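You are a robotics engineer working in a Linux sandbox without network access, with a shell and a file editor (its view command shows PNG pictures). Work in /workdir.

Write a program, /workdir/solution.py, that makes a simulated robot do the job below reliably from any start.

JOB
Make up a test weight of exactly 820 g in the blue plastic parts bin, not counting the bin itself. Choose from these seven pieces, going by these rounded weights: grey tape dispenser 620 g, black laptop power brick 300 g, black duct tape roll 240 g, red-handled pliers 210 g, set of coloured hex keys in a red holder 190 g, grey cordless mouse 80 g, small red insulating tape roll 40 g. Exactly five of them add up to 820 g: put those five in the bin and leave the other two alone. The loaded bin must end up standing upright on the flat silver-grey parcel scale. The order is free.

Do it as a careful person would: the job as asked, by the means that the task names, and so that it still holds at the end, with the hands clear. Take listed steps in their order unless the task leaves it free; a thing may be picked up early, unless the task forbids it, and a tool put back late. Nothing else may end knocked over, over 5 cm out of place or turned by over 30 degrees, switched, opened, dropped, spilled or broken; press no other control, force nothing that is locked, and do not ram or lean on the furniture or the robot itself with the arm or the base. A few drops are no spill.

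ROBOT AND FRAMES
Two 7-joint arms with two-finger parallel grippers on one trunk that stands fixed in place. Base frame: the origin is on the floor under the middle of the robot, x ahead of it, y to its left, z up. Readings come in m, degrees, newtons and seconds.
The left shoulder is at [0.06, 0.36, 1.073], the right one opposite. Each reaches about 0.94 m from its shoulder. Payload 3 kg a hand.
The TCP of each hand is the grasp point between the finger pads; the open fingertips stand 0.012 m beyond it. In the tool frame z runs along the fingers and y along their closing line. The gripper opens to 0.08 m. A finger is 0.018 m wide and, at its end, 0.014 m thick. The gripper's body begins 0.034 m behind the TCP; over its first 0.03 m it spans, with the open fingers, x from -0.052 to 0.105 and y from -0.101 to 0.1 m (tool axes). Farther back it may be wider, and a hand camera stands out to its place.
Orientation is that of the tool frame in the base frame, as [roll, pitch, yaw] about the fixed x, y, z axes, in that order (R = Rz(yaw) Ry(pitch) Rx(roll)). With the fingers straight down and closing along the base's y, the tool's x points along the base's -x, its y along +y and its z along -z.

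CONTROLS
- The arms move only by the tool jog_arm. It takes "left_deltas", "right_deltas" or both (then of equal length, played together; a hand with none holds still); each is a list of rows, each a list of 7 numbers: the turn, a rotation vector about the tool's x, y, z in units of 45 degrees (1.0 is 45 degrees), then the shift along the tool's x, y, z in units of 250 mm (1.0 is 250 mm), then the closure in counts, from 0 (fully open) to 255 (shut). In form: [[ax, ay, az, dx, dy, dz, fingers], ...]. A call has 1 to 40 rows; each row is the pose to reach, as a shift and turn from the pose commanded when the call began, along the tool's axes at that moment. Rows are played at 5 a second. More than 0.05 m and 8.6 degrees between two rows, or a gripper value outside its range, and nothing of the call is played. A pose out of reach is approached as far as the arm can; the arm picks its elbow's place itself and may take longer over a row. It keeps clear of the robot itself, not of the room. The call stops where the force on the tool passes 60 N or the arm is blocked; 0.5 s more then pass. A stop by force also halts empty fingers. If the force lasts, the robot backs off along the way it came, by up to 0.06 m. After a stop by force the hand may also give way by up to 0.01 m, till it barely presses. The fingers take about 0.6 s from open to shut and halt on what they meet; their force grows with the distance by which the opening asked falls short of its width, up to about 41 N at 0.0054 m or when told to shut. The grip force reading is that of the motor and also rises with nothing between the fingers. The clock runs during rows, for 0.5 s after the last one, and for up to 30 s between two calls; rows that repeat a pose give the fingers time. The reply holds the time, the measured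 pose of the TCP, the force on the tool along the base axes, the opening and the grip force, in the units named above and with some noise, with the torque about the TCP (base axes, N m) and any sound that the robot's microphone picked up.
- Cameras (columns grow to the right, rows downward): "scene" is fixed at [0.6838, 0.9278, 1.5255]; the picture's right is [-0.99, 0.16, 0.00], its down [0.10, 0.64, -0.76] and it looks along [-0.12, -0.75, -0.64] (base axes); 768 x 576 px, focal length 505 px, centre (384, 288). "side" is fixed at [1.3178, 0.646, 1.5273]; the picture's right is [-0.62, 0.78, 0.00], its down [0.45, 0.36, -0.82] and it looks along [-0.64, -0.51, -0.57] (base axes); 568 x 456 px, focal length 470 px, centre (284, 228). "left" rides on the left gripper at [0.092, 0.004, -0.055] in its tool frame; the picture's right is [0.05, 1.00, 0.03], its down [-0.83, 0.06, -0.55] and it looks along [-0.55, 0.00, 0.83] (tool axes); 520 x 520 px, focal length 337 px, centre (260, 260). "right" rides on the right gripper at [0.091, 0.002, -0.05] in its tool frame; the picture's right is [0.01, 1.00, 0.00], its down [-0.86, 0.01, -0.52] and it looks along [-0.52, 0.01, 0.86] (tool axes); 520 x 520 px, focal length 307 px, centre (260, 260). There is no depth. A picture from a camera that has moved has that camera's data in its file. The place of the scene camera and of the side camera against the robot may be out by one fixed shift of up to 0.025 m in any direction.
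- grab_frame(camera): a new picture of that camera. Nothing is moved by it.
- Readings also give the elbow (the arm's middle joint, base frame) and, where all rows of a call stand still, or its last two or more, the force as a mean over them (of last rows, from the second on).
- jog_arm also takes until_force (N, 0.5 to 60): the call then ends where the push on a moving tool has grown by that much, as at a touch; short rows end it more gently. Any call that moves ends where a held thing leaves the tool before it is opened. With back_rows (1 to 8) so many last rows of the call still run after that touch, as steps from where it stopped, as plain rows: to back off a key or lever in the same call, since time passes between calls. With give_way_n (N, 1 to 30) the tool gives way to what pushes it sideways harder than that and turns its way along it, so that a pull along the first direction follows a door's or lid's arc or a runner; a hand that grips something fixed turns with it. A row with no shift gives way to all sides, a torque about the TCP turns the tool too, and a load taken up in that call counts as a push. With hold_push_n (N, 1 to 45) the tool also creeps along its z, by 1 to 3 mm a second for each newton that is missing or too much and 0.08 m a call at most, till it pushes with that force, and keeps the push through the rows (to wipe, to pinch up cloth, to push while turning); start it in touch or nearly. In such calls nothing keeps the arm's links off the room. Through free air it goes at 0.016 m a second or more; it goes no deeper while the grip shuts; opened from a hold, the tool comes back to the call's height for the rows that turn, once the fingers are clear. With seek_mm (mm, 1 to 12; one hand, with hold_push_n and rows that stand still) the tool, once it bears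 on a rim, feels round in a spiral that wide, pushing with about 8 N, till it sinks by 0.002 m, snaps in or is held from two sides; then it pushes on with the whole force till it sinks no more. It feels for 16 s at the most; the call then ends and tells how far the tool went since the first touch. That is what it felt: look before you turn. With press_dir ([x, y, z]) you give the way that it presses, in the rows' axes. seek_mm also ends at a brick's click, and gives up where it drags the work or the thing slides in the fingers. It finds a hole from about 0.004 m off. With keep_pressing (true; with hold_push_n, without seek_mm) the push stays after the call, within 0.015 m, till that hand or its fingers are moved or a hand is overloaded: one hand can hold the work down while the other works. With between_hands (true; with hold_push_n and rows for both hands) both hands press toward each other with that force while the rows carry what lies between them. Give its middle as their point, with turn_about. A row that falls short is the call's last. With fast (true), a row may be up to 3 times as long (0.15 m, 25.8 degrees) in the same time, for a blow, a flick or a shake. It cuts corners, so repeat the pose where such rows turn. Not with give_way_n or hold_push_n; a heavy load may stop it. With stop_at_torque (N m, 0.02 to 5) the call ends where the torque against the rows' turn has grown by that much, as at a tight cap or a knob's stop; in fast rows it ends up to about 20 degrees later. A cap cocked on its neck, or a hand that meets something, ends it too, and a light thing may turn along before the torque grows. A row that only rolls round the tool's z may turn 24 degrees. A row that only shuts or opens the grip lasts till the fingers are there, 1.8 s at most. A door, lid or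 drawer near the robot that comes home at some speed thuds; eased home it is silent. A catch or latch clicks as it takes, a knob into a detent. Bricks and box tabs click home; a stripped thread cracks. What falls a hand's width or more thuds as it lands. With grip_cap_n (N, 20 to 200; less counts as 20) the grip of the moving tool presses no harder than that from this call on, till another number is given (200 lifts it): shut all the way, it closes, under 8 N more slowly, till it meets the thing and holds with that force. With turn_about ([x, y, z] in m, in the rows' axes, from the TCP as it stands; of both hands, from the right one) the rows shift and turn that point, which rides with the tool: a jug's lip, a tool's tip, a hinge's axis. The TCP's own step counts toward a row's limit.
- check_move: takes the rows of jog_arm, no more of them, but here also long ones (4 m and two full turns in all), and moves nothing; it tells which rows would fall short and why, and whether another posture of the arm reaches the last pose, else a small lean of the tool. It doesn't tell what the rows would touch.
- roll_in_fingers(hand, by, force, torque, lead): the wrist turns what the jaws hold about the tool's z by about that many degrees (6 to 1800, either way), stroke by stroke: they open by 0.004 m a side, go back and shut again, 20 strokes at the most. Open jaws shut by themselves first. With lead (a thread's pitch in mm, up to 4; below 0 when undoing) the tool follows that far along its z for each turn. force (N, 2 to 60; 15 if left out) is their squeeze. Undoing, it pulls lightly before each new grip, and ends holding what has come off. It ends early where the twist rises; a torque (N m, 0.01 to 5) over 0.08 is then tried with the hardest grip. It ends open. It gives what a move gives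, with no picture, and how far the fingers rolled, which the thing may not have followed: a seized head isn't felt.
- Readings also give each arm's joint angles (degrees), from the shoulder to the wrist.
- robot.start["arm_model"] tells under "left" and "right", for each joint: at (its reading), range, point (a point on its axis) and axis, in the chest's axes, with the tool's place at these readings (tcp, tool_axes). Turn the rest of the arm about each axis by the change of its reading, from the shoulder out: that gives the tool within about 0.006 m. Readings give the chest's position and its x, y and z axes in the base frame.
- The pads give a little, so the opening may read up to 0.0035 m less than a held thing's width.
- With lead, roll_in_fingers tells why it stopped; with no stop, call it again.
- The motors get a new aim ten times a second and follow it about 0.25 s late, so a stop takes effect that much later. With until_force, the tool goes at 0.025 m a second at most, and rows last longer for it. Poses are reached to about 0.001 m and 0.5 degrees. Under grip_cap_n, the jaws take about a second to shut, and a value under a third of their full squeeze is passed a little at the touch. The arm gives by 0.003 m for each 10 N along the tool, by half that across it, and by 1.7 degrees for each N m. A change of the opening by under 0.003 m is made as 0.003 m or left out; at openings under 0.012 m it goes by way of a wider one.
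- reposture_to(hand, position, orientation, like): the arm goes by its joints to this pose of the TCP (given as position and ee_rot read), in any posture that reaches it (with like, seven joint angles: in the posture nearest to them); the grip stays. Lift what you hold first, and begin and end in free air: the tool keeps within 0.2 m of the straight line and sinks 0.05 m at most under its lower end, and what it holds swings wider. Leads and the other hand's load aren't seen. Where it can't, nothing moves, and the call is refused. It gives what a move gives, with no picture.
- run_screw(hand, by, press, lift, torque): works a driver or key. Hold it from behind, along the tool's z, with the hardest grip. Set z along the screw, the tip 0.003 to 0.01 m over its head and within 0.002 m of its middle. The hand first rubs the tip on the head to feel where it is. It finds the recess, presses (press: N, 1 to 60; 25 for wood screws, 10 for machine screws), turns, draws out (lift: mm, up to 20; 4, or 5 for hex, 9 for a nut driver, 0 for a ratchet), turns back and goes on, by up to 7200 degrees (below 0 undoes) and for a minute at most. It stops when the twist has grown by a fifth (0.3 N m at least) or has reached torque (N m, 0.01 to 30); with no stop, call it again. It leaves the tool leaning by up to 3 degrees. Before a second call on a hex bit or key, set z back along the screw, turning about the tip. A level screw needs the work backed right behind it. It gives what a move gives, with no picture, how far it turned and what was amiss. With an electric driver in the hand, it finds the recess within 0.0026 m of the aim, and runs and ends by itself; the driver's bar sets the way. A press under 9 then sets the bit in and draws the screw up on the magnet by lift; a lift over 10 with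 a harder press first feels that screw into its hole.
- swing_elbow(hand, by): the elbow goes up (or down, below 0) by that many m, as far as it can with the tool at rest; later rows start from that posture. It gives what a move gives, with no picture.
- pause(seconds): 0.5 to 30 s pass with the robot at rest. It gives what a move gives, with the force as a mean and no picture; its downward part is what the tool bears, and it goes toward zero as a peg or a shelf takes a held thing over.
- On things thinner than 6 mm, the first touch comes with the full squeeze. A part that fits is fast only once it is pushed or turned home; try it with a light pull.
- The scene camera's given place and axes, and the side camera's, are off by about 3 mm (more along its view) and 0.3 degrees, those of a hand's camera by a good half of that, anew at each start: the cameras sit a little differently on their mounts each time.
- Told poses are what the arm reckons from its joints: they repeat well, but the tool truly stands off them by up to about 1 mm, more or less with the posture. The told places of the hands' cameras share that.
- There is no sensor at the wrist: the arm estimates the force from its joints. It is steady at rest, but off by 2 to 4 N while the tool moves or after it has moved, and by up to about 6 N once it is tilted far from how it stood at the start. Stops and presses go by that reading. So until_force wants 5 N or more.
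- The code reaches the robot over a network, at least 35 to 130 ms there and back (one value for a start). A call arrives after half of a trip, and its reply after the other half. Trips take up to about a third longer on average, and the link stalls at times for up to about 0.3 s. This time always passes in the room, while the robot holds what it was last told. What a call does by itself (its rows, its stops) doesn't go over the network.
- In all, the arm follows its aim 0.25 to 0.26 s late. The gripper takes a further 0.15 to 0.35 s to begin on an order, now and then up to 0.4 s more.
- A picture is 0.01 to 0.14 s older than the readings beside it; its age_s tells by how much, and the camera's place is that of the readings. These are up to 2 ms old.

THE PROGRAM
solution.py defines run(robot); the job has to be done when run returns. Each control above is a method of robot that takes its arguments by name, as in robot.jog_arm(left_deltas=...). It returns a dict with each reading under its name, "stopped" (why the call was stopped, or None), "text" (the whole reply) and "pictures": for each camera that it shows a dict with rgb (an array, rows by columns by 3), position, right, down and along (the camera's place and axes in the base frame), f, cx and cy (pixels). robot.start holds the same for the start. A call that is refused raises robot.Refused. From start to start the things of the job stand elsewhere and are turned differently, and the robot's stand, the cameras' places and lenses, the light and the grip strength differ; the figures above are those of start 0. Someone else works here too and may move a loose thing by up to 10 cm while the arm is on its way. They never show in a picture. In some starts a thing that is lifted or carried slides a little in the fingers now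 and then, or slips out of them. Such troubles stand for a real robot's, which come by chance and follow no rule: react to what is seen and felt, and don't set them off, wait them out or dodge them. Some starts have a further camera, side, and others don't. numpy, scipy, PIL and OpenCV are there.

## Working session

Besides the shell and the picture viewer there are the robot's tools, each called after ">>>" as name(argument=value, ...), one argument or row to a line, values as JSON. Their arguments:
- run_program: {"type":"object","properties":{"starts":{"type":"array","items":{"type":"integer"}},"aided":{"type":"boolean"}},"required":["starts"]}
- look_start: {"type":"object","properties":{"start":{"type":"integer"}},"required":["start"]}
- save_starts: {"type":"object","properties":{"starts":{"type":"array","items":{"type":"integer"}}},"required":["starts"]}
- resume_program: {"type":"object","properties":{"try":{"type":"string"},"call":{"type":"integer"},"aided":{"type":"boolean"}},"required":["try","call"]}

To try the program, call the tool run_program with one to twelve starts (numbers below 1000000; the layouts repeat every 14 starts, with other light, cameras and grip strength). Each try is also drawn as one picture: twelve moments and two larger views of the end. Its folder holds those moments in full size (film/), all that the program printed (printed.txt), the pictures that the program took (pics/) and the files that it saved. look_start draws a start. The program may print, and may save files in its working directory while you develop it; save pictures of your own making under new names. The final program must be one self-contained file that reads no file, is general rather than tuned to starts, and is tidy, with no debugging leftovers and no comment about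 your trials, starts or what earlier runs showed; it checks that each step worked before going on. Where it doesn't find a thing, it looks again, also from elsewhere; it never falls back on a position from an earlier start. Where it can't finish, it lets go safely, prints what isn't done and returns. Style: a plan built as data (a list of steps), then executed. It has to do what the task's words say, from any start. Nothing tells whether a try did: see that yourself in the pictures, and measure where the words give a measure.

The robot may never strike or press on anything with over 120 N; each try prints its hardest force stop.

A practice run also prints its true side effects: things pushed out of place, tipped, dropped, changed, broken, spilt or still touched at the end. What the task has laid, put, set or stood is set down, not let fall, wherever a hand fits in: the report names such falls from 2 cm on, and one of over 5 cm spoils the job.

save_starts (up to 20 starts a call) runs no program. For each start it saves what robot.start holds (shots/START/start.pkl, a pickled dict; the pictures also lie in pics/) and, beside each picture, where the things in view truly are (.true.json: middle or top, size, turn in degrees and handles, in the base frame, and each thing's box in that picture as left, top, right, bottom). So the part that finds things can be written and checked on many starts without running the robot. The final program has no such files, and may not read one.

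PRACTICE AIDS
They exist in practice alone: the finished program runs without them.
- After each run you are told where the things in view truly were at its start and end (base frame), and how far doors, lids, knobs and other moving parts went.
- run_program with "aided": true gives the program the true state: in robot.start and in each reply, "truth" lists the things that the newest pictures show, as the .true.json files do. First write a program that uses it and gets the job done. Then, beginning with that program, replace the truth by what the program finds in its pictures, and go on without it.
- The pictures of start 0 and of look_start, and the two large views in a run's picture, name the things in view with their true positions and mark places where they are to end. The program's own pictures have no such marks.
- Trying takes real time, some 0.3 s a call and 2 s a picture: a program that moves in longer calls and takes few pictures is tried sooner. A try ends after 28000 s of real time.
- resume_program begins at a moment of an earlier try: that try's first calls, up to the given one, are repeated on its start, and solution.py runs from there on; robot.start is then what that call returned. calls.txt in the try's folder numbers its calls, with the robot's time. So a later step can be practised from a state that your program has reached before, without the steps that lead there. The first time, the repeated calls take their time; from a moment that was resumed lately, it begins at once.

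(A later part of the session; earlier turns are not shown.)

```bash
cd /workdir; ls; ls dev runs; cat dev/main.py
```

```text
dev
pics
runs
shots
solution.py
start0
view
dev:
build.sh
c1.py
c2.py
c3.py
data.py
e1.py
e2.py
e3.py
e4.py
e5.py
e6.py
e7.py
e8.py
fit.py
geo.py
harness.py
job.py
job0.py
lib0.py
main.py
mont.py
p1.py
pv.py
t1.py
t2.py
t3.py
t4.py
t5.py
t6.py
t7.py
tr.py
u1.py
u2.py
v1.py
vis.py

runs:
002_start0
003_start4
004_start6
005_start7
006_start4
007_start9
008_start9
009_start15
009_start17
009_start20
009_start22
009_start24
009_start25
009_start26
010_start28
010_start30
010_start32
010_start33
010_start35
010_start37
010_start41
011_start0
011_start1
011_start10
011_start11
011_start12
011_start3
011_start41
011_start6
012_start0
012_start1
012_start41
012_start6
"""Makes up an 820 g test weight in the blue parts bin and leaves the bin on the parcel scale.

The empty bin is stood on the scale first.  Each piece is then brought within reach of the
arm beside the scale, which lowers it into a place of its own in the bin.  Things are found
by fitting their shapes to the colours in the pictures of the hand cameras.
"""
import itertools
from collections import namedtuple

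import cv2
import numpy as np
from scipy import ndimage
from scipy.spatial.transform import Rotation

inv, norm = np.linalg.inv, np.linalg.norm


class Trouble(Exception):
    """Something did not go as planned."""


# ---------------------------------------------------------------- geometry

def pose(x=0.0, y=0.0, z=0.0, yaw=0.0, roll=0.0, pitch=0.0):
    """A 4 x 4 frame from a position (m) and turns about z, then x, then y (degrees)."""
    frame = np.eye(4)
    frame[:3, 3] = x, y, z
    for angle, axis in ((yaw, 2), (roll, 0), (pitch, 1)):
        if angle:
            frame[:3, :3] = frame[:3, :3] @ cv2.Rodrigues(np.radians(angle) * np.eye(3)[axis])[0]
    return frame


DOWN = np.diag([-1.0, 1.0, -1.0, 1.0])  # the tool with its fingers down and its camera towards -x


def up(frame, height):
    return pose(z=height) @ frame


def apply(frame, points):
    return points @ frame[:3, :3].T + frame[:3, 3]


def wrap(angle):
    return (angle + 180) % 360 - 180


def heading(frame):
    return np.degrees(np.arctan2(frame[1, 0] - frame[0, 1], frame[0, 0] + frame[1, 1]))


def apart(a, b):
    """How far two frames differ, counting a turn by what it does 5 cm from the middle."""
    return norm((a - b)[:3, 3]) + .05 * norm((a - b)[:3, 0])


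def ramp(value, zero, one):
    return np.clip((value - zero) / (one - zero), 0, 1)


def box(xs, ys, zs):
    return np.array(list(itertools.product(xs, ys, zs)), float)


def rounded(half_x, half_y, radius, zs):
    """The corners of an upright prism over a rectangle with round corners."""
    angle = np.radians(np.arange(7.5, 360, 15))
    way = np.c_[np.cos(angle), np.sin(angle)]
    outline = radius * way + np.sign(way) * [half_x - radius, half_y - radius]
    return np.array([[x, y, z] for x, y in outline for z in zs])


def both_sides(points):
    return [points, points * [1, -1, 1]]


def fill(image, outline, value):
    """Paints the convex hull of points given in pixels."""
    cv2.fillConvexPoly(image, cv2.convexHull(np.int32(16 * outline)), value, shift=4)


def climb(score, steps, rounds):
    """Pattern search, starting from zero, for the values with the highest score."""
    values = np.zeros(len(steps))
    best = score(values)
    moves = [move for move in np.diag(steps) if move.any()]
    for size in .5 ** np.arange(rounds):
        for _ in range(8):
            before = best
            for move in moves:
                for trial in (values + size * move, values - size * move):
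                    result = score(trial)
                    if result > best:
                        best, values = result, trial
                        break
            if best == before:
                break
    return values


# ------------------------------------------------------------------ things
# A thing's frame lies in the middle of its underside.  The pieces are longest along x, the
# pliers' jaws point to +x, the bin's low front to +y and the scale's display to -y.

def pliers_parts():
    rings = [np.vstack([box([x], (y - r, y + r), (.005, .011)), box([x], (y - r / 2, y + r / 2), (.002, .014))])
             for x, y, r in ((-.087, .0205, .006), (-.05, .0208, .0065), (-.02, .0185, .0072),
                             (.007, .015, .0085), (.017, .0125, .0065))]
    jaws = np.vstack([box([x], (-y, y), (.004, .012)) for x, y in ((.033, .011), (.07, .0125), (.088, .006))])
    return [("grey", jaws)] + [("red", part) for pair in zip(rings, rings[1:]) for part in both_sides(np.vstack(pair))]


def keys_parts():
    cheek = np.vstack([box((-.0525, .0525), (.013, .018), (.004, .024)), box((-.049, .049), (.013, .018), (0, .028))])
    return [("red", part) for part in both_sides(cheek)] + [("motley", box((-.036, .036), (-.012, .012), [.024]))]


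# What the cameras see of each thing: convex parts with their colours, painted in this order.
SHAPES = {
    "bin": [("blue", rounded(.075, .1175, .006, (0, .066))),
            ("blue", box((-.072, .072), (-.1175, -.107), (0, .125))),
            ("blue", box((-.075, -.072), (-.115, .1175), (0, .125))),
            ("blue", box((.072, .075), (-.115, .1175), (0, .125)))],
    "scale": [("silver", rounded(.085, .11, .015, (.015, .018)))],
    "brick": [("black", rounded(.067, .0255, .005, (.017, .027)))],
    "tape": [("red", rounded(.031, .031, .031, (0, .019))), (None, rounded(.019, .019, .019, [.019]))],
    "pliers": pliers_parts(),
    "keys": keys_parts(),
    "mouse": [("grey", np.vstack([rounded(.056, .012, .012, (.002, .012)), rounded(.051, .029, .029, (.002, .012)),
                                  rounded(.042, .022, .022, [.024]), rounded(.022, .01, .01, [.034])]))],
}
TITLES = {"bin": "parts bin", "scale": "parcel scale", "brick": "power brick", "tape": "insulating tape",
          "pliers": "pliers", "keys": "hex keys", "mouse": "mouse"}
PLATE = .018                          # height of the scale
BUTTON = np.array([.0544, -.086, 0])  # its tare button, which has to stay untouched
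JAW_TIP = pose(.0875)                 # the pliers are tilted about this point

# turns: the yaws at which a piece looks the same; pinches: (x, y, width) where it can be picked up;
# hold, width: the grip with which the hand fits into the bin; slot: where the piece is let go there.
Piece = namedtuple("Piece", "turns pinches hold width slot")
PIECES = {
    "brick": Piece((0, 180), [(x, 0, .052) for x in (0, -.018, .018, -.035, .035)],
                   pose(-.033, 0, .024, pitch=25), .052, pose(0, -.006, .008)),
    "keys": Piece((0, 180), [(x, 0, .036) for x in (0, -.015, .015, -.03, .03)],
                  pose(-.02, 0, .024, pitch=25), .036, pose(-.012, .062, .012, roll=11)),
    "tape": Piece(range(0, 360, 20), [(0, 0, .062), (0, -.023, .0155)],
                  pose(0, -.023, .018, pitch=18), .0155, pose(-.03, .068, .036)),
    "mouse": Piece((0, 180), [(0, 0, .057)],
                   pose(-.008, 0, .0175, pitch=22), .056, pose(-.005, -.007, .036)),
    "pliers": Piece((0,), [(-.005, 0, .046), (-.025, 0, .051), (.045, 0, .023)],
                    pose(-.066, 0, .016, pitch=-20), .054, pose(0, -.102, .004, -90, pitch=35) @ inv(JAW_TIP)),
}


def corners(name):
    return np.vstack([points for _, points in SHAPES[name]])


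def envelope(name):
    """Points whose hull holds all of a thing, with a little to spare."""
    points = corners(name) + .002 * np.sign(corners(name))
    return np.vstack([points, points * [1, 1, 0]])


def underside(name):
    """Points spread over the footprint of a thing."""
    x, y, _ = abs(corners(name)).max(0)
    return box(np.linspace(-x, x, 9), np.linspace(-y, y, 9), [0])


def finger_parts(gap):
    """What the fingers hide from the hand's camera, as convex parts in the tool frame."""
    inner = gap / 2
    tip = box((-.011, .011), (inner - .001, inner + .016), (-.012, .013))
    link = np.vstack([box((-.012, .012), (inner, inner + .017), [-.004]),
                      box((-.012, .012), (inner + .008, inner + .03), (-.02, -.04))])
    return both_sides(tip) + both_sides(link) + [box((-.02, .021), (-.1, .1), (-.033, -.05))]


FINGER = np.vstack([box((-.009, 0, .009), (0, .007, .014), (.012, -.004)), box((-.01, 0, .01), [.026], [-.017])])
HAND = np.vstack([box((-.02, 0, .02), np.linspace(-.101, .101, 21), (-.034, -.07, -.105)),
                  box((-.052, -.035), (-.017, 0, .017), (-.04, -.078)),
                  rounded(.05, .05, .05, (-.11, -.16, -.21))[::2]]
                 + [box([x], (-.015, 0, .015), [z]) for x, z in ((.05, -.078), (.076, -.06), (.1, -.044), (.113, -.065))])


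def finger_points(gap):
    return np.vstack(both_sides(FINGER + [0, gap / 2, 0]))


# ------------------------------------------------------------------ seeing

CELL = .004
ZONE = np.dstack(np.mgrid[.36:1.08:CELL, -.8:.88:CELL])  # the part of the room that is mapped
LIKELY_HEIGHT = .78                                      # middle of the range in which a bench top is sought
TALLEST = .22                                            # height allowed for tall things, whose top may be clear


def level(height):
    return np.dstack([ZONE, np.full(ZONE.shape[:2], height)])


class View:
    """A picture of a hand camera, with a map (0 to 1) of where it shows each colour."""

    def __init__(self, picture, tool, gap):
        self.eye = np.array(picture["position"], float)
        self.axes = np.array([picture[axis] for axis in ("right", "down", "along")])
        self.focal = picture["f"]
        self.centre = np.array([picture["cx"], picture["cy"]]) - .5
        self.tool, self.gap = tool, gap
        log = np.log(cv2.GaussianBlur(np.float32(picture["rgb"]), (0, 0), .8) + 2)
        self.chroma = log[..., [0, 2]] - log[..., [1]]
        self.light = log[..., 1].copy()
        self.open = np.ones_like(self.light)
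        for part in finger_parts(gap):
            fill(self.open, self.project(apply(tool, part)), 0)
        self.maps, self.contrasts = {}, {}

    def project(self, points):
        ray = (points - self.eye) @ self.axes.T
        return self.centre + self.focal * ray[..., :2] / np.maximum(ray[..., 2:], .005)

    def sample(self, image, points):
        pixels = np.float32(self.project(points))
        return cv2.remap(image, pixels[..., 0], pixels[..., 1], cv2.INTER_LINEAR)

    def classify(self, neutral, wood):
        """Fills in the colour maps, given how this camera renders grey and the table's wood."""
        u, v = np.moveaxis(self.chroma - np.float32(neutral), -1, 0)
        wood_u, wood_v = map(float, wood - neutral)
        size = (wood_u ** 2 + wood_v ** 2) ** .5
        along, across = (u * wood_u + v * wood_v) / size ** 2, abs(u * wood_v - v * wood_u) / size
        light = self.light - float(np.percentile(self.light[self.open > 0], 70))
        dark, bright = ramp(light, -.7, -1.3), ramp(light, .05, .3)
        red = ramp(u + .35 * v - max(wood_u + .35 * wood_v, .1), .15, .45)
        blue = ramp(v - u, .1, .4)
        woody = ramp(along, .3, .7) * ramp(across - .12 * along, .25, .1) * (1 - red)
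        plain = ramp(along, .75, .3) * ramp(across, .35, .2) * ramp(v - u, .5, .25) * (1 - red)
        self.maps = {
            "wood": woody,
            "red": red,
            "blue": np.maximum(blue, .4 * (1 - woody)),
            "black": np.maximum(plain * ramp(light, -.1, -.6), dark * ramp(along, 1.1, .7) * (1 - red) * (1 - blue)),
            "grey": plain * (1 - .4 * dark),
            "silver": plain * (1 - .6 * dark - .3 * bright),
            "motley": 1 - .7 * np.maximum(woody, red),
        }

    def contrast(self, colour):
        """Evidence for a colour, stressed near the edges of its patches."""
        if colour not in self.contrasts:
            evidence = (2 * self.maps[colour] - 1) * self.open
            around = cv2.GaussianBlur(evidence, (0, 0), 7) / (cv2.GaussianBlur(self.open, (0, 0), 7) + 1e-3)
            self.contrasts[colour] = evidence - .7 * around * self.open
        return self.contrasts[colour]

    def grain(self):
        """The fine pattern of the bare table."""
        bare = cv2.erode(np.float32(self.maps["wood"] * self.open > .5), np.ones((9, 9)))
        detail = cv2.GaussianBlur(self.light, (0, 0), 1.2) - cv2.GaussianBlur(self.light, (0, 0), 3)
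        return np.clip(detail, -.02, .02) * bare

    def paint(self, shape, frame, border=1):
        """The window of the picture in which a shape would show, and a mask there for each colour."""
        outlines = [self.project(apply(frame, points)) for _, points in shape]
        size = self.open.shape[::-1]
        low = np.clip(np.vstack(outlines).min(0) - border, 0, size).astype(int)
        high = np.clip(np.vstack(outlines).max(0) + border + 1, 0, size).astype(int)
        labels = np.zeros((high - low)[::-1], np.uint8)
        colours = [None] + sorted({colour for colour, _ in shape if colour})
        if labels.size:
            for (colour, _), outline in zip(shape, outlines):
                fill(labels, outline - low, colours.index(colour))
        return np.s_[low[1]:high[1], low[0]:high[0]], {colour: labels == k for k, colour in enumerate(colours) if k}

    def score(self, shape, frame):
        window, masks = self.paint(shape, frame)
        return sum(self.contrast(colour)[window][mask].sum() for colour, mask in masks.items())

    def agreement(self, shape, frame):
        """How well a shape stands out at a pose (1 at best), and on how many pixels that rests."""
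        window, masks = self.paint(shape, frame, border=24)
        seen = self.open[window] > 0
        if not seen.any():
            return 0.0, 0
        rim = int(np.clip(.008 * self.focal / norm(frame[:3, 3] - self.eye), 2, 22))
        brush = np.ones((2 * rim + 1, 2 * rim + 1))
        marks, pixels = [], 0
        for colour, mask in masks.items():
            inside = mask & seen
            edge = (cv2.erode(np.uint8(mask), brush) < mask) & seen
            around = (cv2.dilate(np.uint8(mask), brush) > mask) & seen
            if min(edge.sum(), around.sum()) >= 20:
                found = self.maps[colour][window]
                marks.append(min(found[inside].mean(), found[edge].mean()) - found[around].mean())
                pixels += inside.sum()
        return (np.mean(marks), pixels) if marks else (0.0, 0)


def palette(views):
    """How a camera renders grey (its own fingers) and the wood of the table."""
    links = []
    for view in views:
        patch = box([.008], view.gap / 2 + np.array([.006, .016]), (-.01, -.018))
        window, masks = view.paint([("grey", part) for part in both_sides(patch)], view.tool)
        links.append(np.dstack([view.chroma, view.light])[window][masks["grey"]])
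    links = np.vstack(links)
    neutral = np.median(links[links[:, 2] >= np.median(links[:, 2]), :2], axis=0)
    top = level(LIKELY_HEIGHT)[ZONE[:, 0, 0] > .58]
    seen = np.vstack([view.sample(view.chroma, top)[view.sample(view.open, top) == 1] for view in views]) - neutral
    warm = seen[seen[:, 0] - seen[:, 1] > .16]
    count, us, vs = np.histogram2d(*warm.T, [np.arange(-.3, .8, .01), np.arange(-2, .3, .01)])
    i, j = np.unravel_index(ndimage.gaussian_filter(count, 4).argmax(), count.shape)
    return neutral, neutral + [us[i], vs[j]]


def grain_match(views):
    """A function that tells how well the views' grain coincides, by table height and camera offset."""
    grains = [view.grain() for view in views]

    def match(height, offset=np.zeros(3)):
        layers = np.array([view.sample(grain, level(height) - view.tool[:3, :3] @ offset)
                           for view, grain in zip(views, grains)])
        return (layers.sum(0) ** 2).sum() / ((layers ** 2).sum() + 1e-9)
    return match


def table_height(views):
    match = grain_match(views)
    rough = max(LIKELY_HEIGHT + np.arange(-.07, .071, .005), key=match)
    return rough + climb(lambda change: match(rough + change[0]), [.002], 3)[0]


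def camera_offset(views, ground):
    """How far a hand's camera sits from its told place, in the tool frame."""
    match = grain_match(views)
    return climb(lambda offset: match(ground, offset) - 1300 * offset @ offset, [.0015] * 3, 3)


def from_above(views, colour, height):
    """The views' mean evidence for a colour on a level plane."""
    points = level(height)
    total, weights = 0, 1e-3
    for view in views:
        ray = view.eye - points
        weight = ray[..., 2] ** 2 / (ray ** 2).sum(-1) ** 2
        total = total + weight * view.sample(view.maps[colour] * view.open, points)
        weights = weights + weight * view.sample(view.open, points)
    return np.float32(total / weights)


def table_top(views, ground):
    """The cells of the zone that belong to the table: the hull of its larger bare patches."""
    bare = from_above(views, "wood", ground) > .2 + 6 * from_above(views, "grey", ground)
    patches, _ = ndimage.label(ndimage.binary_opening(bare, iterations=2))
    large = (patches > 0) & (np.bincount(patches.ravel())[patches] > 200)
    if not large.any():
        raise Trouble("the table is not to be seen")
    top = np.zeros(patches.shape, np.uint8)
    fill(top, np.argwhere(large)[:, ::-1], 1)
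    return top > 0


def stencil(shape, colour, yaw):
    """A filter that answers to the parts of one colour as they look from above."""
    half = int(max(norm(points[:, :2], axis=1).max() for _, points in shape) / CELL) + 5
    mask = np.zeros((2 * half + 1, 2 * half + 1), np.uint8)
    for own, points in shape:
        fill(mask, apply(pose(yaw=yaw), points)[:, 1::-1] / CELL + half, int(own == colour))
    around = cv2.dilate(mask, np.ones((5, 5))) - mask
    return np.float32(mask / mask.sum() - around / around.sum())


def quality(name, frame, views):
    marks, pixels = np.array([view.agreement(SHAPES[name], frame) for view in views]).T
    return marks @ pixels / (pixels.sum() + 50)


def refine(name, frame, views, rounds=5):
    """Slides and turns a thing on its support to where it fits the views best."""
    def moved(change):
        return pose(*frame[:3, 3]) @ pose(*change[:2], 0, change[2]) @ pose(*-frame[:3, 3]) @ frame

    turn = 0 if name == "tape" else .25 / abs(corners(name)[:, :2]).max()
    return moved(climb(lambda change: sum(view.score(SHAPES[name], moved(change)) for view in views),
                       (.004, .004, turn), rounds))


def search(name, views, ground, allowed):
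    """The best fit of a thing that stands on the ground with its middle in an allowed cell."""
    shape = SHAPES[name]
    height = ground + .8 * shape[0][1][:, 2].max()
    maps = {colour: from_above(views, colour, height) for colour in {colour for colour, _ in shape if colour}}
    yaws = np.arange(0, 360, 10)
    scores = np.array([sum(cv2.filter2D(found, -1, stencil(shape, colour, yaw)) for colour, found in maps.items())
                       for yaw in yaws])
    scores[:, ~allowed] = -9
    fits = []
    for _ in range(3):
        k, i, j = np.unravel_index(scores.argmax(), scores.shape)
        scores[:, norm(ZONE - ZONE[i, j], axis=-1) < .05] = -9
        ways = [refine(name, pose(*ZONE[i, j], ground, yaws[k] + turn), views, 3) for turn in (0, 180)]
        fits.append(max(ways, key=lambda frame: sum(view.score(shape, frame) for view in views)))
    return max(fits, key=lambda frame: quality(name, frame, views))


def facing(scale, views):
    """The scale's frame, turned so that the end with the display and the button is at -y."""
    strip = box(np.arange(-.07, .07, .002), np.linspace(-.103, -.069, 18), [PLATE]).reshape(-1, 18, 3)
    off = strip - BUTTON
    spots = [norm(off[..., :2], axis=-1) < .009, (abs(strip[..., 0]) < .027) & (abs(off[..., 1]) < .012)]

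    def marked(frame):
        marks = [0.0]
        for view in views:
            points = apply(frame, strip)
            if view.sample(view.open * (view.maps["blue"] < .9), points).mean() > .97:
                light = view.sample(view.light, points)
                odd = abs(light - np.linspace(light[:, 0], light[:, -1], 18, axis=1))
                marks.append(min(odd[spot].mean() for spot in spots))
        return np.median(marks)
    return max((scale, scale @ pose(yaw=180)), key=marked)


def clutter_map(views, ground, table, known):
    """Heights of whatever else stands on the table: the space through which the views see no bare wood."""
    layers = []
    for view in views:
        free, counts = view.maps["wood"].copy(), np.zeros_like(view.open)
        ahead = table & ((level(ground) - view.eye) @ view.axes[2] > .1)
        fill(counts, view.project(level(ground)[ahead]), 1)
        free = cv2.erode(free, np.ones((3, 3)))
        for name, frame in known.items():
            fill(counts if name == "bin" else free, view.project(apply(frame, envelope(name))), int(name != "bin"))
        layers.append(np.dstack([free * view.open, (1 - free) * counts * view.open]))
    heights = np.zeros(table.shape, np.float32)
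    footing = np.zeros(table.shape, bool)
    for height in np.arange(.005, .15, .005):
        free, taken = np.moveaxis(sum(view.sample(layer, level(ground + height))
                                      for view, layer in zip(views, layers)), -1, 0)
        solid = table & (taken > 1.9) & (taken > 3.5 * free)
        if height < .1:
            footing |= solid
        heights[solid & footing] = height
    tall = ndimage.binary_opening(heights > .125)
    heights[ndimage.binary_dilation(tall, iterations=2)] = TALLEST
    return heights


class Space:
    """Tells how far points are from everything that stands on the table."""
    FINE, RISE, LAYERS = CELL / 2, .005, 56

    def __init__(self, ground, clutter, known):
        self.origin = np.array([*(ZONE[0, 0] - self.FINE / 2), ground])
        heights = np.kron(clutter, np.ones((2, 2), np.float32))
        for name, frame in known.items():
            for _, part in SHAPES[name]:
                points = apply(frame, part) - self.origin
                patch = np.zeros_like(heights)
                fill(patch, points[:, 1::-1] / self.FINE, points[:, 2].max())
                heights = np.maximum(heights, patch)
        self.room = np.empty((self.LAYERS, *heights.shape), np.float16)
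        room = 1.0
        for layer in range(self.LAYERS):
            solid = np.uint8(heights > layer * self.RISE)
            outside, inside = (cv2.distanceTransform(mask, cv2.DIST_L2, 3) for mask in (1 - solid, solid))
            sideways = self.FINE * (outside - inside)
            room = np.minimum(sideways, np.maximum(room, -self.RISE / 2) + self.RISE)
            self.room[layer] = room

    def clearance(self, points):
        cells = np.rint((points - self.origin) / [self.FINE, self.FINE, self.RISE])[:, [2, 0, 1]]
        return float(self.room[tuple(np.clip(cells, 0, np.array(self.room.shape) - 1).astype(int).T)].min())

    def risk(self, points, margin):
        """0 where the points keep the margin, 1 where they touch something, more where they run into it."""
        return max(0.0, 1 - self.clearance(points) / margin) ** 2


# ------------------------------------------------------------------ moving

class Arm:
    """One arm, with its gripper and its camera."""
    REACH, TWIST, OPEN = .703, 148, .08

    def __init__(self, robot, side):
        self.robot, self.side = robot, side
        self.sign = 1 if side == "left" else -1
        self.shoulder = np.array([.06, .36 * self.sign, 1.073])
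        self.rest = pose(.44, .42 * self.sign, 1.15) @ DOWN
        self.read(robot.start)
        self.aim, self.opening = self.at, self.gap
        self.palette, self.offset = None, np.zeros(3)

    def read(self, reply):
        self.at = pose(*reply[self.side + "_position"])
        self.at[:3, :3] = Rotation.from_euler("xyz", reply[self.side + "_ee_rot"], degrees=True).as_matrix()
        self.gap = reply[self.side + "_finger_gap"]
        self.force = np.array(reply[self.side + "_wrist_force"])

    def wrist(self, tool):
        """Where the forearm ends."""
        axis = tool[:3, 2]
        joint = tool[:3, 3] - .207 * axis
        out = joint - self.shoulder
        out -= (out @ axis) * axis
        return joint - .088 * out / norm(out)

    def stretch(self, tool):
        return norm(self.wrist(tool) - self.shoulder)

    def easy_heading(self, tool):
        """The heading of the hand at which its last joint is in the middle of its range."""
        x, y, _ = tool[:3, 3] - self.shoulder
        return np.degrees(np.arctan2(y, x)) - 45 * self.sign

    def twist(self, tool):
        return wrap(heading(tool @ DOWN) - self.easy_heading(tool))

    def strain(self, tool):
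        """Near 0 for a comfortable pose, 10 or more for one out of reach."""
        stretch, twist = self.stretch(tool), abs(self.twist(tool))
        beyond = max(stretch - self.REACH, (twist - self.TWIST) / 300)
        return (.1 * ramp(stretch, self.REACH - .03, self.REACH) + .1 * (twist / self.TWIST) ** 4
                + (10 + 100 * beyond if beyond > 0 else 0))

    def bulk(self, tool):
        """Points on the hand and under the forearm."""
        forearm = np.linspace(self.wrist(tool), self.shoulder + [0, 0, .15], 30)[:12] - [0, 0, .06]
        return np.vstack([apply(tool, HAND), forearm, forearm + [0, .04, .02], forearm + [0, -.04, .02]])

    def drawn_in(self, tool):
        """The pose, moved towards the shoulder as far as it takes to be in reach."""
        way = (self.shoulder - tool[:3, 3]) * [1, 1, 0]
        for _ in range(40):
            if self.stretch(tool) <= self.REACH:
                break
            tool = pose(*.003 * way / norm(way)) @ tool
        return tool

    def route(self, start, end, step):
        """Poses along a straight line, turning the way that the last joint allows."""
        yaws = [self.easy_heading(tool) + self.twist(tool) for tool in (start, end)]
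        leans = [Rotation.from_matrix((tool @ DOWN @ pose(yaw=-yaw))[:3, :3]).as_rotvec()
                 for tool, yaw in zip((start, end), yaws)]
        turn = np.hypot(yaws[1] - yaws[0], np.degrees(norm(leans[1] - leans[0])))
        count = int(max(norm((end - start)[:3, 3]) / step, turn / 6.5)) + 1
        poses = []
        for row in np.linspace([*start[:3, 3], yaws[0], *leans[0]], [*end[:3, 3], yaws[1], *leans[1]], count + 1)[1:]:
            tool = pose(*row[:4]) @ DOWN
            tool[:3, :3] = cv2.Rodrigues(row[4:])[0] @ tool[:3, :3]
            poses.append(tool)
        return poses

    def move(self, *goals, step=.035, until_force=None):
        """Goes through the goals.  With until_force, returns whether a touch ended the move."""
        poses = [tool for pair in zip((self.aim, *goals), goals) for tool in self.route(*pair, step)]
        options = {"until_force": until_force} if until_force else {}
        poses += [] if until_force else poses[-1:]
        for first in range(0, len(poses), 40):
            batch = poses[first:first + 40]
            closure = int(np.clip(round(255 * (1 - self.opening / self.OPEN)), 0, 255))
            rows = [[*(Rotation.from_matrix(delta[:3, :3]).as_rotvec(degrees=True) / 45).tolist(),
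                     *(delta[:3, 3] / .25).tolist(), closure] for delta in inv(self.aim) @ batch]
            reply = self.robot.jog_arm(**{self.side + "_deltas": rows}, **options)
            self.read(reply)
            self.aim = batch[-1]
            if reply["stopped"] or norm((self.aim - self.at)[:3, 3]) > .008:
                self.aim = self.at
                if until_force and reply["stopped"]:
                    return True
                raise Trouble(f"the {self.side} arm stopped short ({reply['stopped'] or 'out of reach'})")
        return False

    def set_opening(self, opening):
        self.opening = min(opening, self.OPEN)
        self.move(self.aim)

    def look(self):
        view = View(self.robot.grab_frame(camera=self.side)["pictures"][self.side], self.at, self.gap)
        view.eye += self.at[:3, :3] @ self.offset
        if self.palette:
            view.classify(*self.palette)
        return view
```

```bash
cd /workdir; cat dev/job.py; cat dev/harness.py; cat dev/build.sh
```

```text
# ----------------------------------------------------------------- working

# Poses from which each hand surveys the table, as (x, y, z, yaw, roll, pitch).
SURVEY = {
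    "left": [(.52, .12, 1.2, 0, 0, 5), (.52, .38, 1.2, 0, 0, 5), (.52, .64, 1.2, 0, 0, 5), (.67, .71, 1.18, -80, 0, 0),
             (.77, .56, 1.18, -150, 0, 15), (.79, .34, 1.18, -165, 0, 15), (.75, .12, 1.18, -180, 0, 15)],
    "right": [(.54, -.44, 1.2, -10, 0, 0), (.52, -.24, 1.2, 0, 0, 5), (.52, -.05, 1.2, 0, 0, 5), (.66, -.05, 1.18, 90, 0, 0),
              (.75, -.12, 1.18, 180, 0, 15), (.79, -.38, 1.18, 165, 0, 15), (.72, -.42, 1.18, 90, 0, 10)],
}
LENS = np.array([.089, 0, -.052])  # the hand camera, and the ray on which the fingers hide least, in the tool frame
GAZE = np.array([-.47, 0, .883])
FINGERTIP = .0122                  # how far the fingers reach beyond the TCP
TOUCH = 9                          # newtons that count as a touch
CONVINCING = {"bin": .35, "scale": .45, "brick": .45, "tape": .45, "pliers": .45, "keys": .3, "mouse": .4}

# grip: the tool's pose in the thing's frame; goal: where the thing is to be set down, if not in the bin.
Grasp = namedtuple("Grasp", "cost arm grip width opening goal")


def cheapest(options):
    return min(options, key=lambda option: option[0])


def mirrored(frame, side, axis):
    """A pose mirrored, if side is -1, across one of the axes in which it is given."""
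    flip = np.ones(4)
    flip[axis] = side
    return np.diag(flip) @ frame @ np.diag([1, side, 1, 1])


class Job:
    """What the robot knows about the table, and the steps that it can take there."""

    def __init__(self, robot):
        self.arms = [Arm(robot, "left"), Arm(robot, "right")]
        self.loader = None  # the arm beside the scale
        self.side = 1       # over which long wall of the bin its camera hangs
        self.ground = self.table = self.clutter = None
        self.views, self.where, self.spaces = {}, {}, {}
        self.loaded = []
        self.held = self.grasp = None

    # -- keeping track

    def note(self, name, frame):
        self.where[name] = frame
        self.spaces = {without: space for without, space in self.spaces.items() if without == name}

    def space(self, without=None):
        if without not in self.spaces:
            known = {name: frame for name, frame in self.where.items() if name != without}
            self.spaces[without] = Space(self.ground, self.clutter, known)
        return self.spaces[without]

    def cost(self, arm, tool, opening, without=None):
        """How awkward a pose of the hand is: well under 1 if it is in reach and clear of everything."""
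        strain, space = arm.strain(tool), self.space(without)
        if strain >= 10:
            return 10 * strain
        return strain + space.risk(apply(tool, finger_points(opening)), .008) + space.risk(arm.bulk(tool), .025)

    def vacant(self, name):
        """The cells on and about the table in which no other known thing lies."""
        cells = np.uint8(ndimage.distance_transform_edt(~self.table) * CELL < (.04 if name in PIECES else .16))
        for other, frame in self.where.items():
            if other not in (name, "scale") and (name, other) != ("scale", "bin"):
                fill(cells, (apply(frame, .8 * corners(other))[:, 1::-1] - ZONE[0, 0, ::-1]) / CELL, 0)
        return cells > 0

    def hold(self, name):
        """The tool's pose in a piece's frame while the piece is put in the bin."""
        return mirrored(PIECES[name].hold, self.side, 1) @ DOWN

    def slot(self, name):
        return self.where["bin"] @ mirrored(PIECES[name].slot, self.side, 0)

    # -- getting about

    def travel(self, arm, goal):
        """Takes the hand up, over and down to a pose, as high as it takes to pass everything."""
        for other in self.arms:
            if other is not arm and goal is not arm.rest and apart(other.aim, other.rest) > .01:
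                self.travel(other, other.rest)
        tips = finger_points(max(arm.gap, arm.opening))
        if self.held and arm is self.grasp.arm:
            tips = np.vstack([tips, apply(inv(self.grasp.grip), underside(self.held))])
        for height in max(arm.aim[2, 3], goal[2, 3]) + np.arange(0, .3, .02):
            way = [arm.drawn_in(up(tool, height - tool[2, 3])) for tool in (arm.aim, goal)]
            if self.clutter is None or all(
                    self.space(self.held).clearance(np.vstack([apply(tool, tips), arm.bulk(tool)])) > .02
                    for tool in way[:1] + arm.route(*way, .015)):
                break
        arm.move(*way, *arm.route(way[1], arm.drawn_in(goal), .025))

    # -- looking

    def tour(self):
        """Pictures of the whole table from both hands."""
        for arm in self.arms:
            self.views[arm] = []
            for place in SURVEY[arm.side]:
                self.travel(arm, pose(*place) @ DOWN)
                if arm.opening < arm.OPEN - .002:
                    arm.set_opening(arm.OPEN)
                self.views[arm].append(arm.look())

    def map_table(self, names):
        """Finds the named things in the pictures of the last tour, and what else is in the way."""
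        views = sum(self.views.values(), [])
        self.table = table_top(views, self.ground)
        for name in names:
            self.where.pop(name, None)
        for name in names:
            frame = refine(name, search(name, views, self.ground, self.vacant(name)), views)
            self.note(name, facing(frame, views) if name == "scale" else frame)
        self.clutter, self.spaces = clutter_map(views, self.ground, self.table, self.where), {}

    def look_at(self, arm, target, yaw, distance):
        """A picture of a point from as straight above as the arm manages."""
        options = []
        for turn, pitch, more in itertools.product(range(-180, 180, 30), (28, 15, 0, -15), (0, .06, .12, .18)):
            tool = pose(*target, yaw + turn, pitch=pitch) @ DOWN @ pose(*-(LENS + (distance + more) * GAZE))
            options.append((self.cost(arm, up(tool, -.02), arm.OPEN) + 10 * (arm.strain(tool) >= 10)
                            + abs(turn) / 500 + (28 - pitch) / 200 + 2 * more, tool))
        self.travel(arm, cheapest(options)[1])
        if arm.opening < arm.OPEN:
            arm.set_opening(arm.OPEN)
        return arm.look()

    def inspect(self, arm, name, yaw):
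        """Measures where a thing is from close by, and goes looking for it if it has gone."""
        distance = near = .3 if name == "scale" else .23
        for _ in range(6):
            before = self.where[name]
            view = self.look_at(arm, before[:3, 3] + [0, 0, corners(name)[:, 2].max()], yaw, distance)
            frame = refine(name, before, [view])
            if apart(frame, before) > .012 or quality(name, frame, [view]) < CONVINCING[name] + .1:
                around = self.vacant(name) & (norm(ZONE - before[:2, 3], axis=-1) < .65 * distance)
                other = refine(name, search(name, [view], before[2, 3], around), [view])
                if quality(name, other, [view]) > quality(name, frame, [view]) + .05:
                    frame = other
            DBG("inspect", name, frame, quality(name, frame, [view]))
            if quality(name, frame, [view]) > CONVINCING[name] * (1 if distance == near else .8):
                self.note(name, facing(frame, [view]) if name == "scale" else frame)
                if distance == near and apart(frame, before) < .025:
                    return view
                distance = near
            elif distance == near:
                distance = .42
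            else:
                self.tour()
                self.map_table([name])
                distance = near
        raise Trouble(f"the {TITLES[name]} is not to be found")

    # -- picking up and setting down

    def pick(self, name, choose):
        """Takes hold of a thing with the grasp that choose gives for it where it now lies."""
        for _ in range(4):
            grasp, before = choose(name), self.where[name]
            self.inspect(grasp.arm, name, heading(before @ grasp.grip @ DOWN))
            if apart(self.where[name], before) < .015:
                break
        else:
            raise Trouble(f"the {TITLES[name]} does not stay in one place")
        arm, tool = grasp.arm, self.where[name] @ grasp.grip
        DBG("grasp", name, None, grasp.cost, arm.side, (grasp.grip @ DOWN)[:3, 3], Rotation.from_matrix((grasp.grip @ DOWN)[:3, :3]).as_euler("ZXY", degrees=True), grasp.opening, None if grasp.goal is None else (grasp.goal[:2, 3], heading(grasp.goal)))
        if grasp.cost >= 100:
            raise Trouble(f"the {TITLES[name]} is out of reach")
        arm.opening = grasp.opening
        self.travel(arm, up(tool, .06))
        if arm.move(tool, step=.005, until_force=TOUCH) and arm.at[2, 3] > tool[2, 3] + .003:
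            raise Trouble(f"the hand met something on its way down to the {TITLES[name]}")
        arm.set_opening(0)
        arm.look()
        if abs(arm.gap - grasp.width) > .002 + .15 * grasp.width:
            arm.set_opening(grasp.opening)
            raise Trouble(f"the fingers missed the {TITLES[name]}")
        self.held, self.grasp = name, grasp._replace(width=arm.gap)
        return arm

    def check_hold(self):
        if self.grasp.arm.gap < .6 * self.grasp.width:
            name, self.held = self.held, None
            raise Trouble(f"the {TITLES[name]} slipped out of the fingers")

    def set_down(self, goal):
        """Carries what is held to a pose, lowers it till it stands and lets go."""
        name, arm, tool = self.held, self.grasp.arm, goal @ self.grasp.grip
        arm.move(arm.drawn_in(up(arm.aim, .03)), step=.015)
        self.check_hold()
        self.travel(arm, up(tool, .035))
        arm.look()
        self.check_hold()
        arm.move(up(tool, .004), *arm.route(up(tool, .004), up(tool, -.002), .002), step=.005, until_force=TOUCH)
        self.let_go(.012)
        self.note(name, goal)

    def let_go(self, play):
        arm, self.held = self.grasp.arm, None
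        arm.set_opening(arm.gap + play)
        arm.move(arm.drawn_in(up(arm.aim, .045)), step=.012)

    # -- choosing grasps

    def loading_cost(self, frame, side):
        """How awkward it is to fill a bin that stands at a pose."""
        return sum(self.cost(self.loader, frame @ mirrored(piece.slot @ piece.hold, side, 0) @ DOWN, piece.width, "bin")
                   for piece in PIECES.values())

    def bin_grasp(self, name):
        """A pinch on a long wall, to stand the bin across the scale and clear of its button."""
        options = []
        for turn, skew in itertools.product((90, -90), (0, -8, 8, 16, 24)):
            goal = self.where["scale"] @ pose(0, .014 - min(skew, 0) / 1000, PLATE, turn + skew)
            base = (min(self.loading_cost(goal, side) for side in (1, -1)) + abs(skew) / 80
                    + self.space(name).risk(apply(up(goal, .03), underside(name)), .02))
            for wall, yaw, pitch in itertools.product((.0735, -.0735), (90, -90), (0, 12, -12)):
                grip = pose(wall, 0, .105, yaw, pitch=pitch) @ DOWN
                tools = self.where[name] @ grip, goal @ grip
                swing = abs(self.loader.twist(tools[0]) - self.loader.twist(tools[1]))
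                cost = base + sum(self.cost(self.loader, tool, .03, name) for tool in tools) + swing / 1000 + abs(pitch) / 30
                options.append(Grasp(cost, self.loader, grip, .003, .03, goal))
        return cheapest(options)

    def loading_grasp(self, name, frame):
        """The grasp with which a piece that lies at a pose goes straight into the bin."""
        piece = PIECES[name]
        opening = piece.width + (.011 if name == "tape" else .016)
        grips = [pose(yaw=turn) @ self.hold(name) for turn in piece.turns]
        return cheapest(Grasp(self.cost(self.loader, frame @ grip, opening, name), self.loader, grip, piece.width, opening, None)
                        for grip in grips)

    def free_spots(self, name):
        """Poses on the bare table from which a piece can go into the bin, each with its cost."""
        inland = ndimage.distance_transform_edt(self.table)[::8, ::8] * CELL > .11
        spots = []
        for place in ZONE[::8, ::8][inland & (norm(ZONE[::8, ::8] - [.62, 0], axis=-1) < .22)]:
            for yaw in range(0, max(PIECES[name].turns[1:2] or [360]), 30):
                frame = pose(*place, self.ground, yaw)
                crowding = self.space(name).risk(apply(frame, underside(name)), .05)
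                if crowding < .9:
                    spots.append((crowding + 2 * self.loading_grasp(name, frame).cost, frame))
        if not spots:
            raise Trouble("there is no free place on the table")
        return sorted(spots, key=lambda spot: spot[0])

    def pinches(self, name):
        """All ways of picking a piece up where it lies, the best first."""
        piece, options = PIECES[name], []
        for turn, (x, y, width), roll, pitch, play in itertools.product(
                sorted({*piece.turns, 180}), piece.pinches, (0, 8, -8, 16, -16), (0, 15, -15, 30, -30), (.016, .008)):
            grip = pose(yaw=turn) @ pose(x if turn in piece.turns else -x, y, roll=roll, pitch=pitch) @ DOWN
            opening = width + (min(play, .011) if y else play)
            grip = up(grip, .003 - apply(grip, finger_points(opening))[:, 2].min())
            bias = abs(roll) / 30 + abs(pitch) / 200 + 5 * np.hypot(x, y) + 10 * (.016 - play)
            options += [Grasp(bias + self.cost(arm, self.where[name] @ grip, opening, name), arm, grip, width, opening, None)
                        for arm in self.arms]
        return sorted(options, key=lambda grasp: grasp.cost)

    def piece_grasp(self, name):
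        """The grasp for the bin if the piece lies well for it, else one that takes it to a better place."""
        best = self.loading_grasp(name, self.where[name])
        if best.cost > .35:
            spots = self.free_spots(name)
            for pinch, (cost, goal) in itertools.product(self.pinches(name)[:25], spots):
                cost += .3 + pinch.cost
                if cost < best.cost:
                    cost += self.cost(pinch.arm, goal @ pinch.grip, pinch.width + .012, name)
                    best = cheapest([best, pinch._replace(cost=cost, goal=goal)])
        return best

    # -- the steps of the plan

    def survey(self):
        self.tour()
        for arm, views in self.views.items():
            arm.palette = palette(views)
            for view in views:
                view.classify(*arm.palette)
        self.ground = table_height(sum(self.views.values(), []))
        self.map_table(list(SHAPES))
        self.loader = min(self.arms, key=lambda arm: norm(self.where["scale"][:3, 3] - arm.shoulder))

    def feel_table(self):
        """Touches the table for its exact height, and trims the cameras by that."""
        inland = ndimage.distance_transform_edt(self.table)[::6, ::6] * CELL > .07
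        tools = [pose(*place, self.ground + FINGERTIP, yaw) @ DOWN for place in ZONE[::6, ::6][inland] for yaw in (0, 90, -90)]
        _, arm, tool = cheapest((self.cost(arm, tool, .03) + self.space().risk(arm.bulk(tool), .06) + abs(tool[1, 3]) / 4
                                 + self.space().risk(apply(tool, finger_points(.03)), .06), arm, tool)
                                for arm in self.arms for tool in tools if arm.strain(tool) < 1)
        arm.opening = .02
        self.travel(arm, up(tool, .06))
        if not arm.move(up(tool, .01), *arm.route(up(tool, .01), up(tool, -.012), .002), step=.005, until_force=TOUCH):
            raise Trouble("the table is lower than it looks")
        if arm.at[2, 3] > tool[2, 3] + .01:
            raise Trouble("the hand met something above the table")
        self.ground = arm.at[2, 3] - FINGERTIP
        arm.move(up(tool, .1), step=.02)
        for arm, views in self.views.items():
            change = camera_offset(views, self.ground)
            arm.offset += change
            for view in views:
                view.eye += view.tool[:3, :3] @ change
        self.map_table(list(SHAPES))
        for name, frame in self.where.items(): DBG("survey", name, frame)

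    def check_bin(self):
        """Looks into the bin, and makes sure that it stands on the scale and off the button."""
        view = self.inspect(self.loader, "bin", heading(self.slot("brick")))
        scale, frame = self.where["scale"], self.where["bin"]
        if norm((frame - scale)[:2, 3]) > .04 or abs(apply(inv(frame) @ scale, BUTTON)[0]) < .085:
            raise Trouble("the bin does not stand well on the scale")
        return view

    def move_bin(self):
        self.inspect(self.loader, "scale", heading(self.where["scale"]) + 90)
        self.pick("bin", self.bin_grasp)
        self.set_down(self.grasp.goal)
        self.side = min((1, -1), key=lambda side: self.loading_cost(self.where["bin"], side))
        self.check_bin()

    def load(self, name):
        for _ in range(3):
            arm = self.pick(name, self.piece_grasp)
            if self.grasp.goal is None:
                break
            self.set_down(self.grasp.goal)
        else:
            raise Trouble(f"the {TITLES[name]} cannot be brought to a good place")
        hold = self.hold(name)
        if name == "pliers":
            tilted = [JAW_TIP @ pose(pitch=angle) @ inv(JAW_TIP) @ hold for angle in range(0, 56, 5)]
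            arm.move(*(arm.drawn_in(self.where[name] @ grip) for grip in tilted))
            way = [self.slot(name) @ grip for grip in tilted[4::-1]]
        else:
            way = [self.slot(name) @ hold]
        arm.move(arm.drawn_in(up(arm.aim, .03)), step=.015)
        self.check_hold()
        self.travel(arm, up(way[0], .145 - PIECES[name].slot[2, 3] * (name != "pliers")))
        arm.look()
        self.check_hold()
        if arm.move(*way, step=.005, until_force=TOUCH):
            DBG("early", name, None, (arm.at - way[-1])[:3, 3])
        arm.look()
        self.check_hold()
        self.let_go(.006)
        self.loaded.append(name)
        self.note(name, self.slot(name))
        view = self.check_bin()
        self.note(name, refine(name, self.slot(name), [view]))
        DBG("loaded", name, self.where[name], quality(name, self.where[name], [view]))

    def clear_hands(self):
        for arm in self.arms:
            self.travel(arm, arm.rest)


Step = namedtuple("Step", "text action arguments")
PLAN = [
    Step("look over the table", Job.survey, ()),
    Step("feel the height of the table", Job.feel_table, ()),
    Step("stand the bin on the scale", Job.move_bin, ()),
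    *(Step(f"put the {TITLES[name]} in the bin", Job.load, (name,)) for name in PIECES),
    Step("take the hands away", Job.clear_hands, ()),
]


def run(robot):
    job = Job(robot)
    for step in PLAN:
        try:
            step.action(job, *step.arguments)
        except (Trouble, robot.Refused) as trouble:
            print(f"{step.text}: {trouble}")
            for arm in job.arms: arm.look()
            return

# ---- dev harness
import pickle as _pk, sys as _sys, time as _time
LOG=open('log.txt','w'); PICS=[]; TRUTH={}
NAMES=dict(bin='parts bin',scale='parcel scale',brick='laptop power brick',keys='hex key set',pliers='pliers',mouse='cordless mouse',tape='insulating tape')
def true(n):
    t=TRUTH[NAMES[n]]; return pose(*t['centre'][:2],t['centre'][2]-t['size'][2]/2,t['yaw']+dict(bin=180,mouse=90).get(n,0))@pose(0,.0095*(n=='pliers'))
def _stack():
    f=_sys._getframe(2); out=[]; name=''
    while f:
        if 'self' in f.f_locals and type(f.f_locals['self']).__name__=='Job':
            out.append(f.f_code.co_name); name=name or f.f_locals.get('name') or ''
        f=f.f_back
    return '<'.join(out[:3])+' '+str(name),name
class _Spy:
    def __init__(s,r): s.r=r; s.start=r.start; s.last=r.start; s.n=0; s.note(r.start)
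    def note(s,r):
        for t in r.get('truth',[]): TRUTH[t['name']]=t
    def __getattr__(s,k):
        f=getattr(s.r,k)
        if k=='Refused': return f
        def call(**kw):
            r=f(**kw); s.note(r); s.n+=1; tag,name=_stack(); A=lambda v,m=1:np.round(np.array(v)*m,1).tolist()
            if k=='grab_frame':
                c=kw['camera']; T=pose(*s.last[c+'_position']); T[:3,:3]=Rotation.from_euler('xyz',s.last[c+'_ee_rot'],degrees=True).as_matrix()
                p=dict(r['pictures'][c]); p.update(tag=tag,cam=c,tool=T,gap=s.last[c+'_finger_gap'],truth=dict(TRUTH),call=s.n); p['jpg']=cv2.imencode('.png',p.pop('rgb'))[1]; PICS.append(p)
                x=''
                if name in NAMES and NAMES[name] in TRUTH:
                    t=TRUTH[NAMES[name]]; x=f"true in tool {A((inv(T@DOWN)@[*t['centre'],1])[:3],1000)} yaw {wrap(heading(true(name))-heading(T@DOWN)):.0f} tilt {t['tilt']} at {t['centre']} {t['yaw']}"+('' if any(q['name']==t['name'] for q in r['truth']) else ' STALE')
                print(f'{s.n:3d}   pic#{len(PICS)-1} {c[0]} {tag}',x,file=LOG)
            else:
                s.last=r; c='left' if 'left_deltas' in kw or kw.get('hand')=='left' else 'right'
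                print(f"{s.n:3d} t{r['t']:.0f} {c[0]} {tag}",A(r[c+'_position'],1000),'F',r[c+'_wrist_force'],'gap',r[c+'_finger_gap'],r[c+'_grasp_force'],'STOP '+str(r['stopped'])[:40] if r['stopped'] else '',*[(q,r[q]) for q in r if 'reach' in q or 'sound' in q or 'heard' in q],file=LOG)
            return r
        return call
_run=run; _print=print
def print(*a,**k):
    _print(*a,**k)
    if 'file' not in k: _print('>>>',*a,file=LOG)
def run(robot):
    try: _run(_Spy(robot))
    finally:
        _pk.dump(PICS,open('pics.pkl','wb')); LOG.flush()
def DBG(what,name,frame,*more):
    np.set_printoptions(precision=3,suppress=True,linewidth=250); x=''
    if frame is not None:
        x=f'at {frame[:3,3]} {heading(frame):.0f}'
        if NAMES.get(name) in TRUTH:
            t=TRUTH[NAMES[name]]; x+=f' err {np.round((frame-true(name))[:3,3]*1000,1)} {wrap(heading(frame)-heading(true(name))):.0f}'
            if what=='loaded': x+=f" in bin {np.round((inv(true('bin'))@[*t['centre'],1])[:3]*1000)} tilt {t['tilt']}"
    print('  ##',what,name,x,*[round(float(m),3) if isinstance(m,(float,np.floating)) else m for m in more],file=LOG)
#!/bin/bash
cd /workdir/dev
if [ "$1" = final ]; then cat main.py job.py | grep -v 'DBG(' > ../solution.py; else cat main.py job.py harness.py > ../solution.py; fi
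python3 -m py_compile ../solution.py && rm -rf ../__pycache__; wc -l ../solution.py
```

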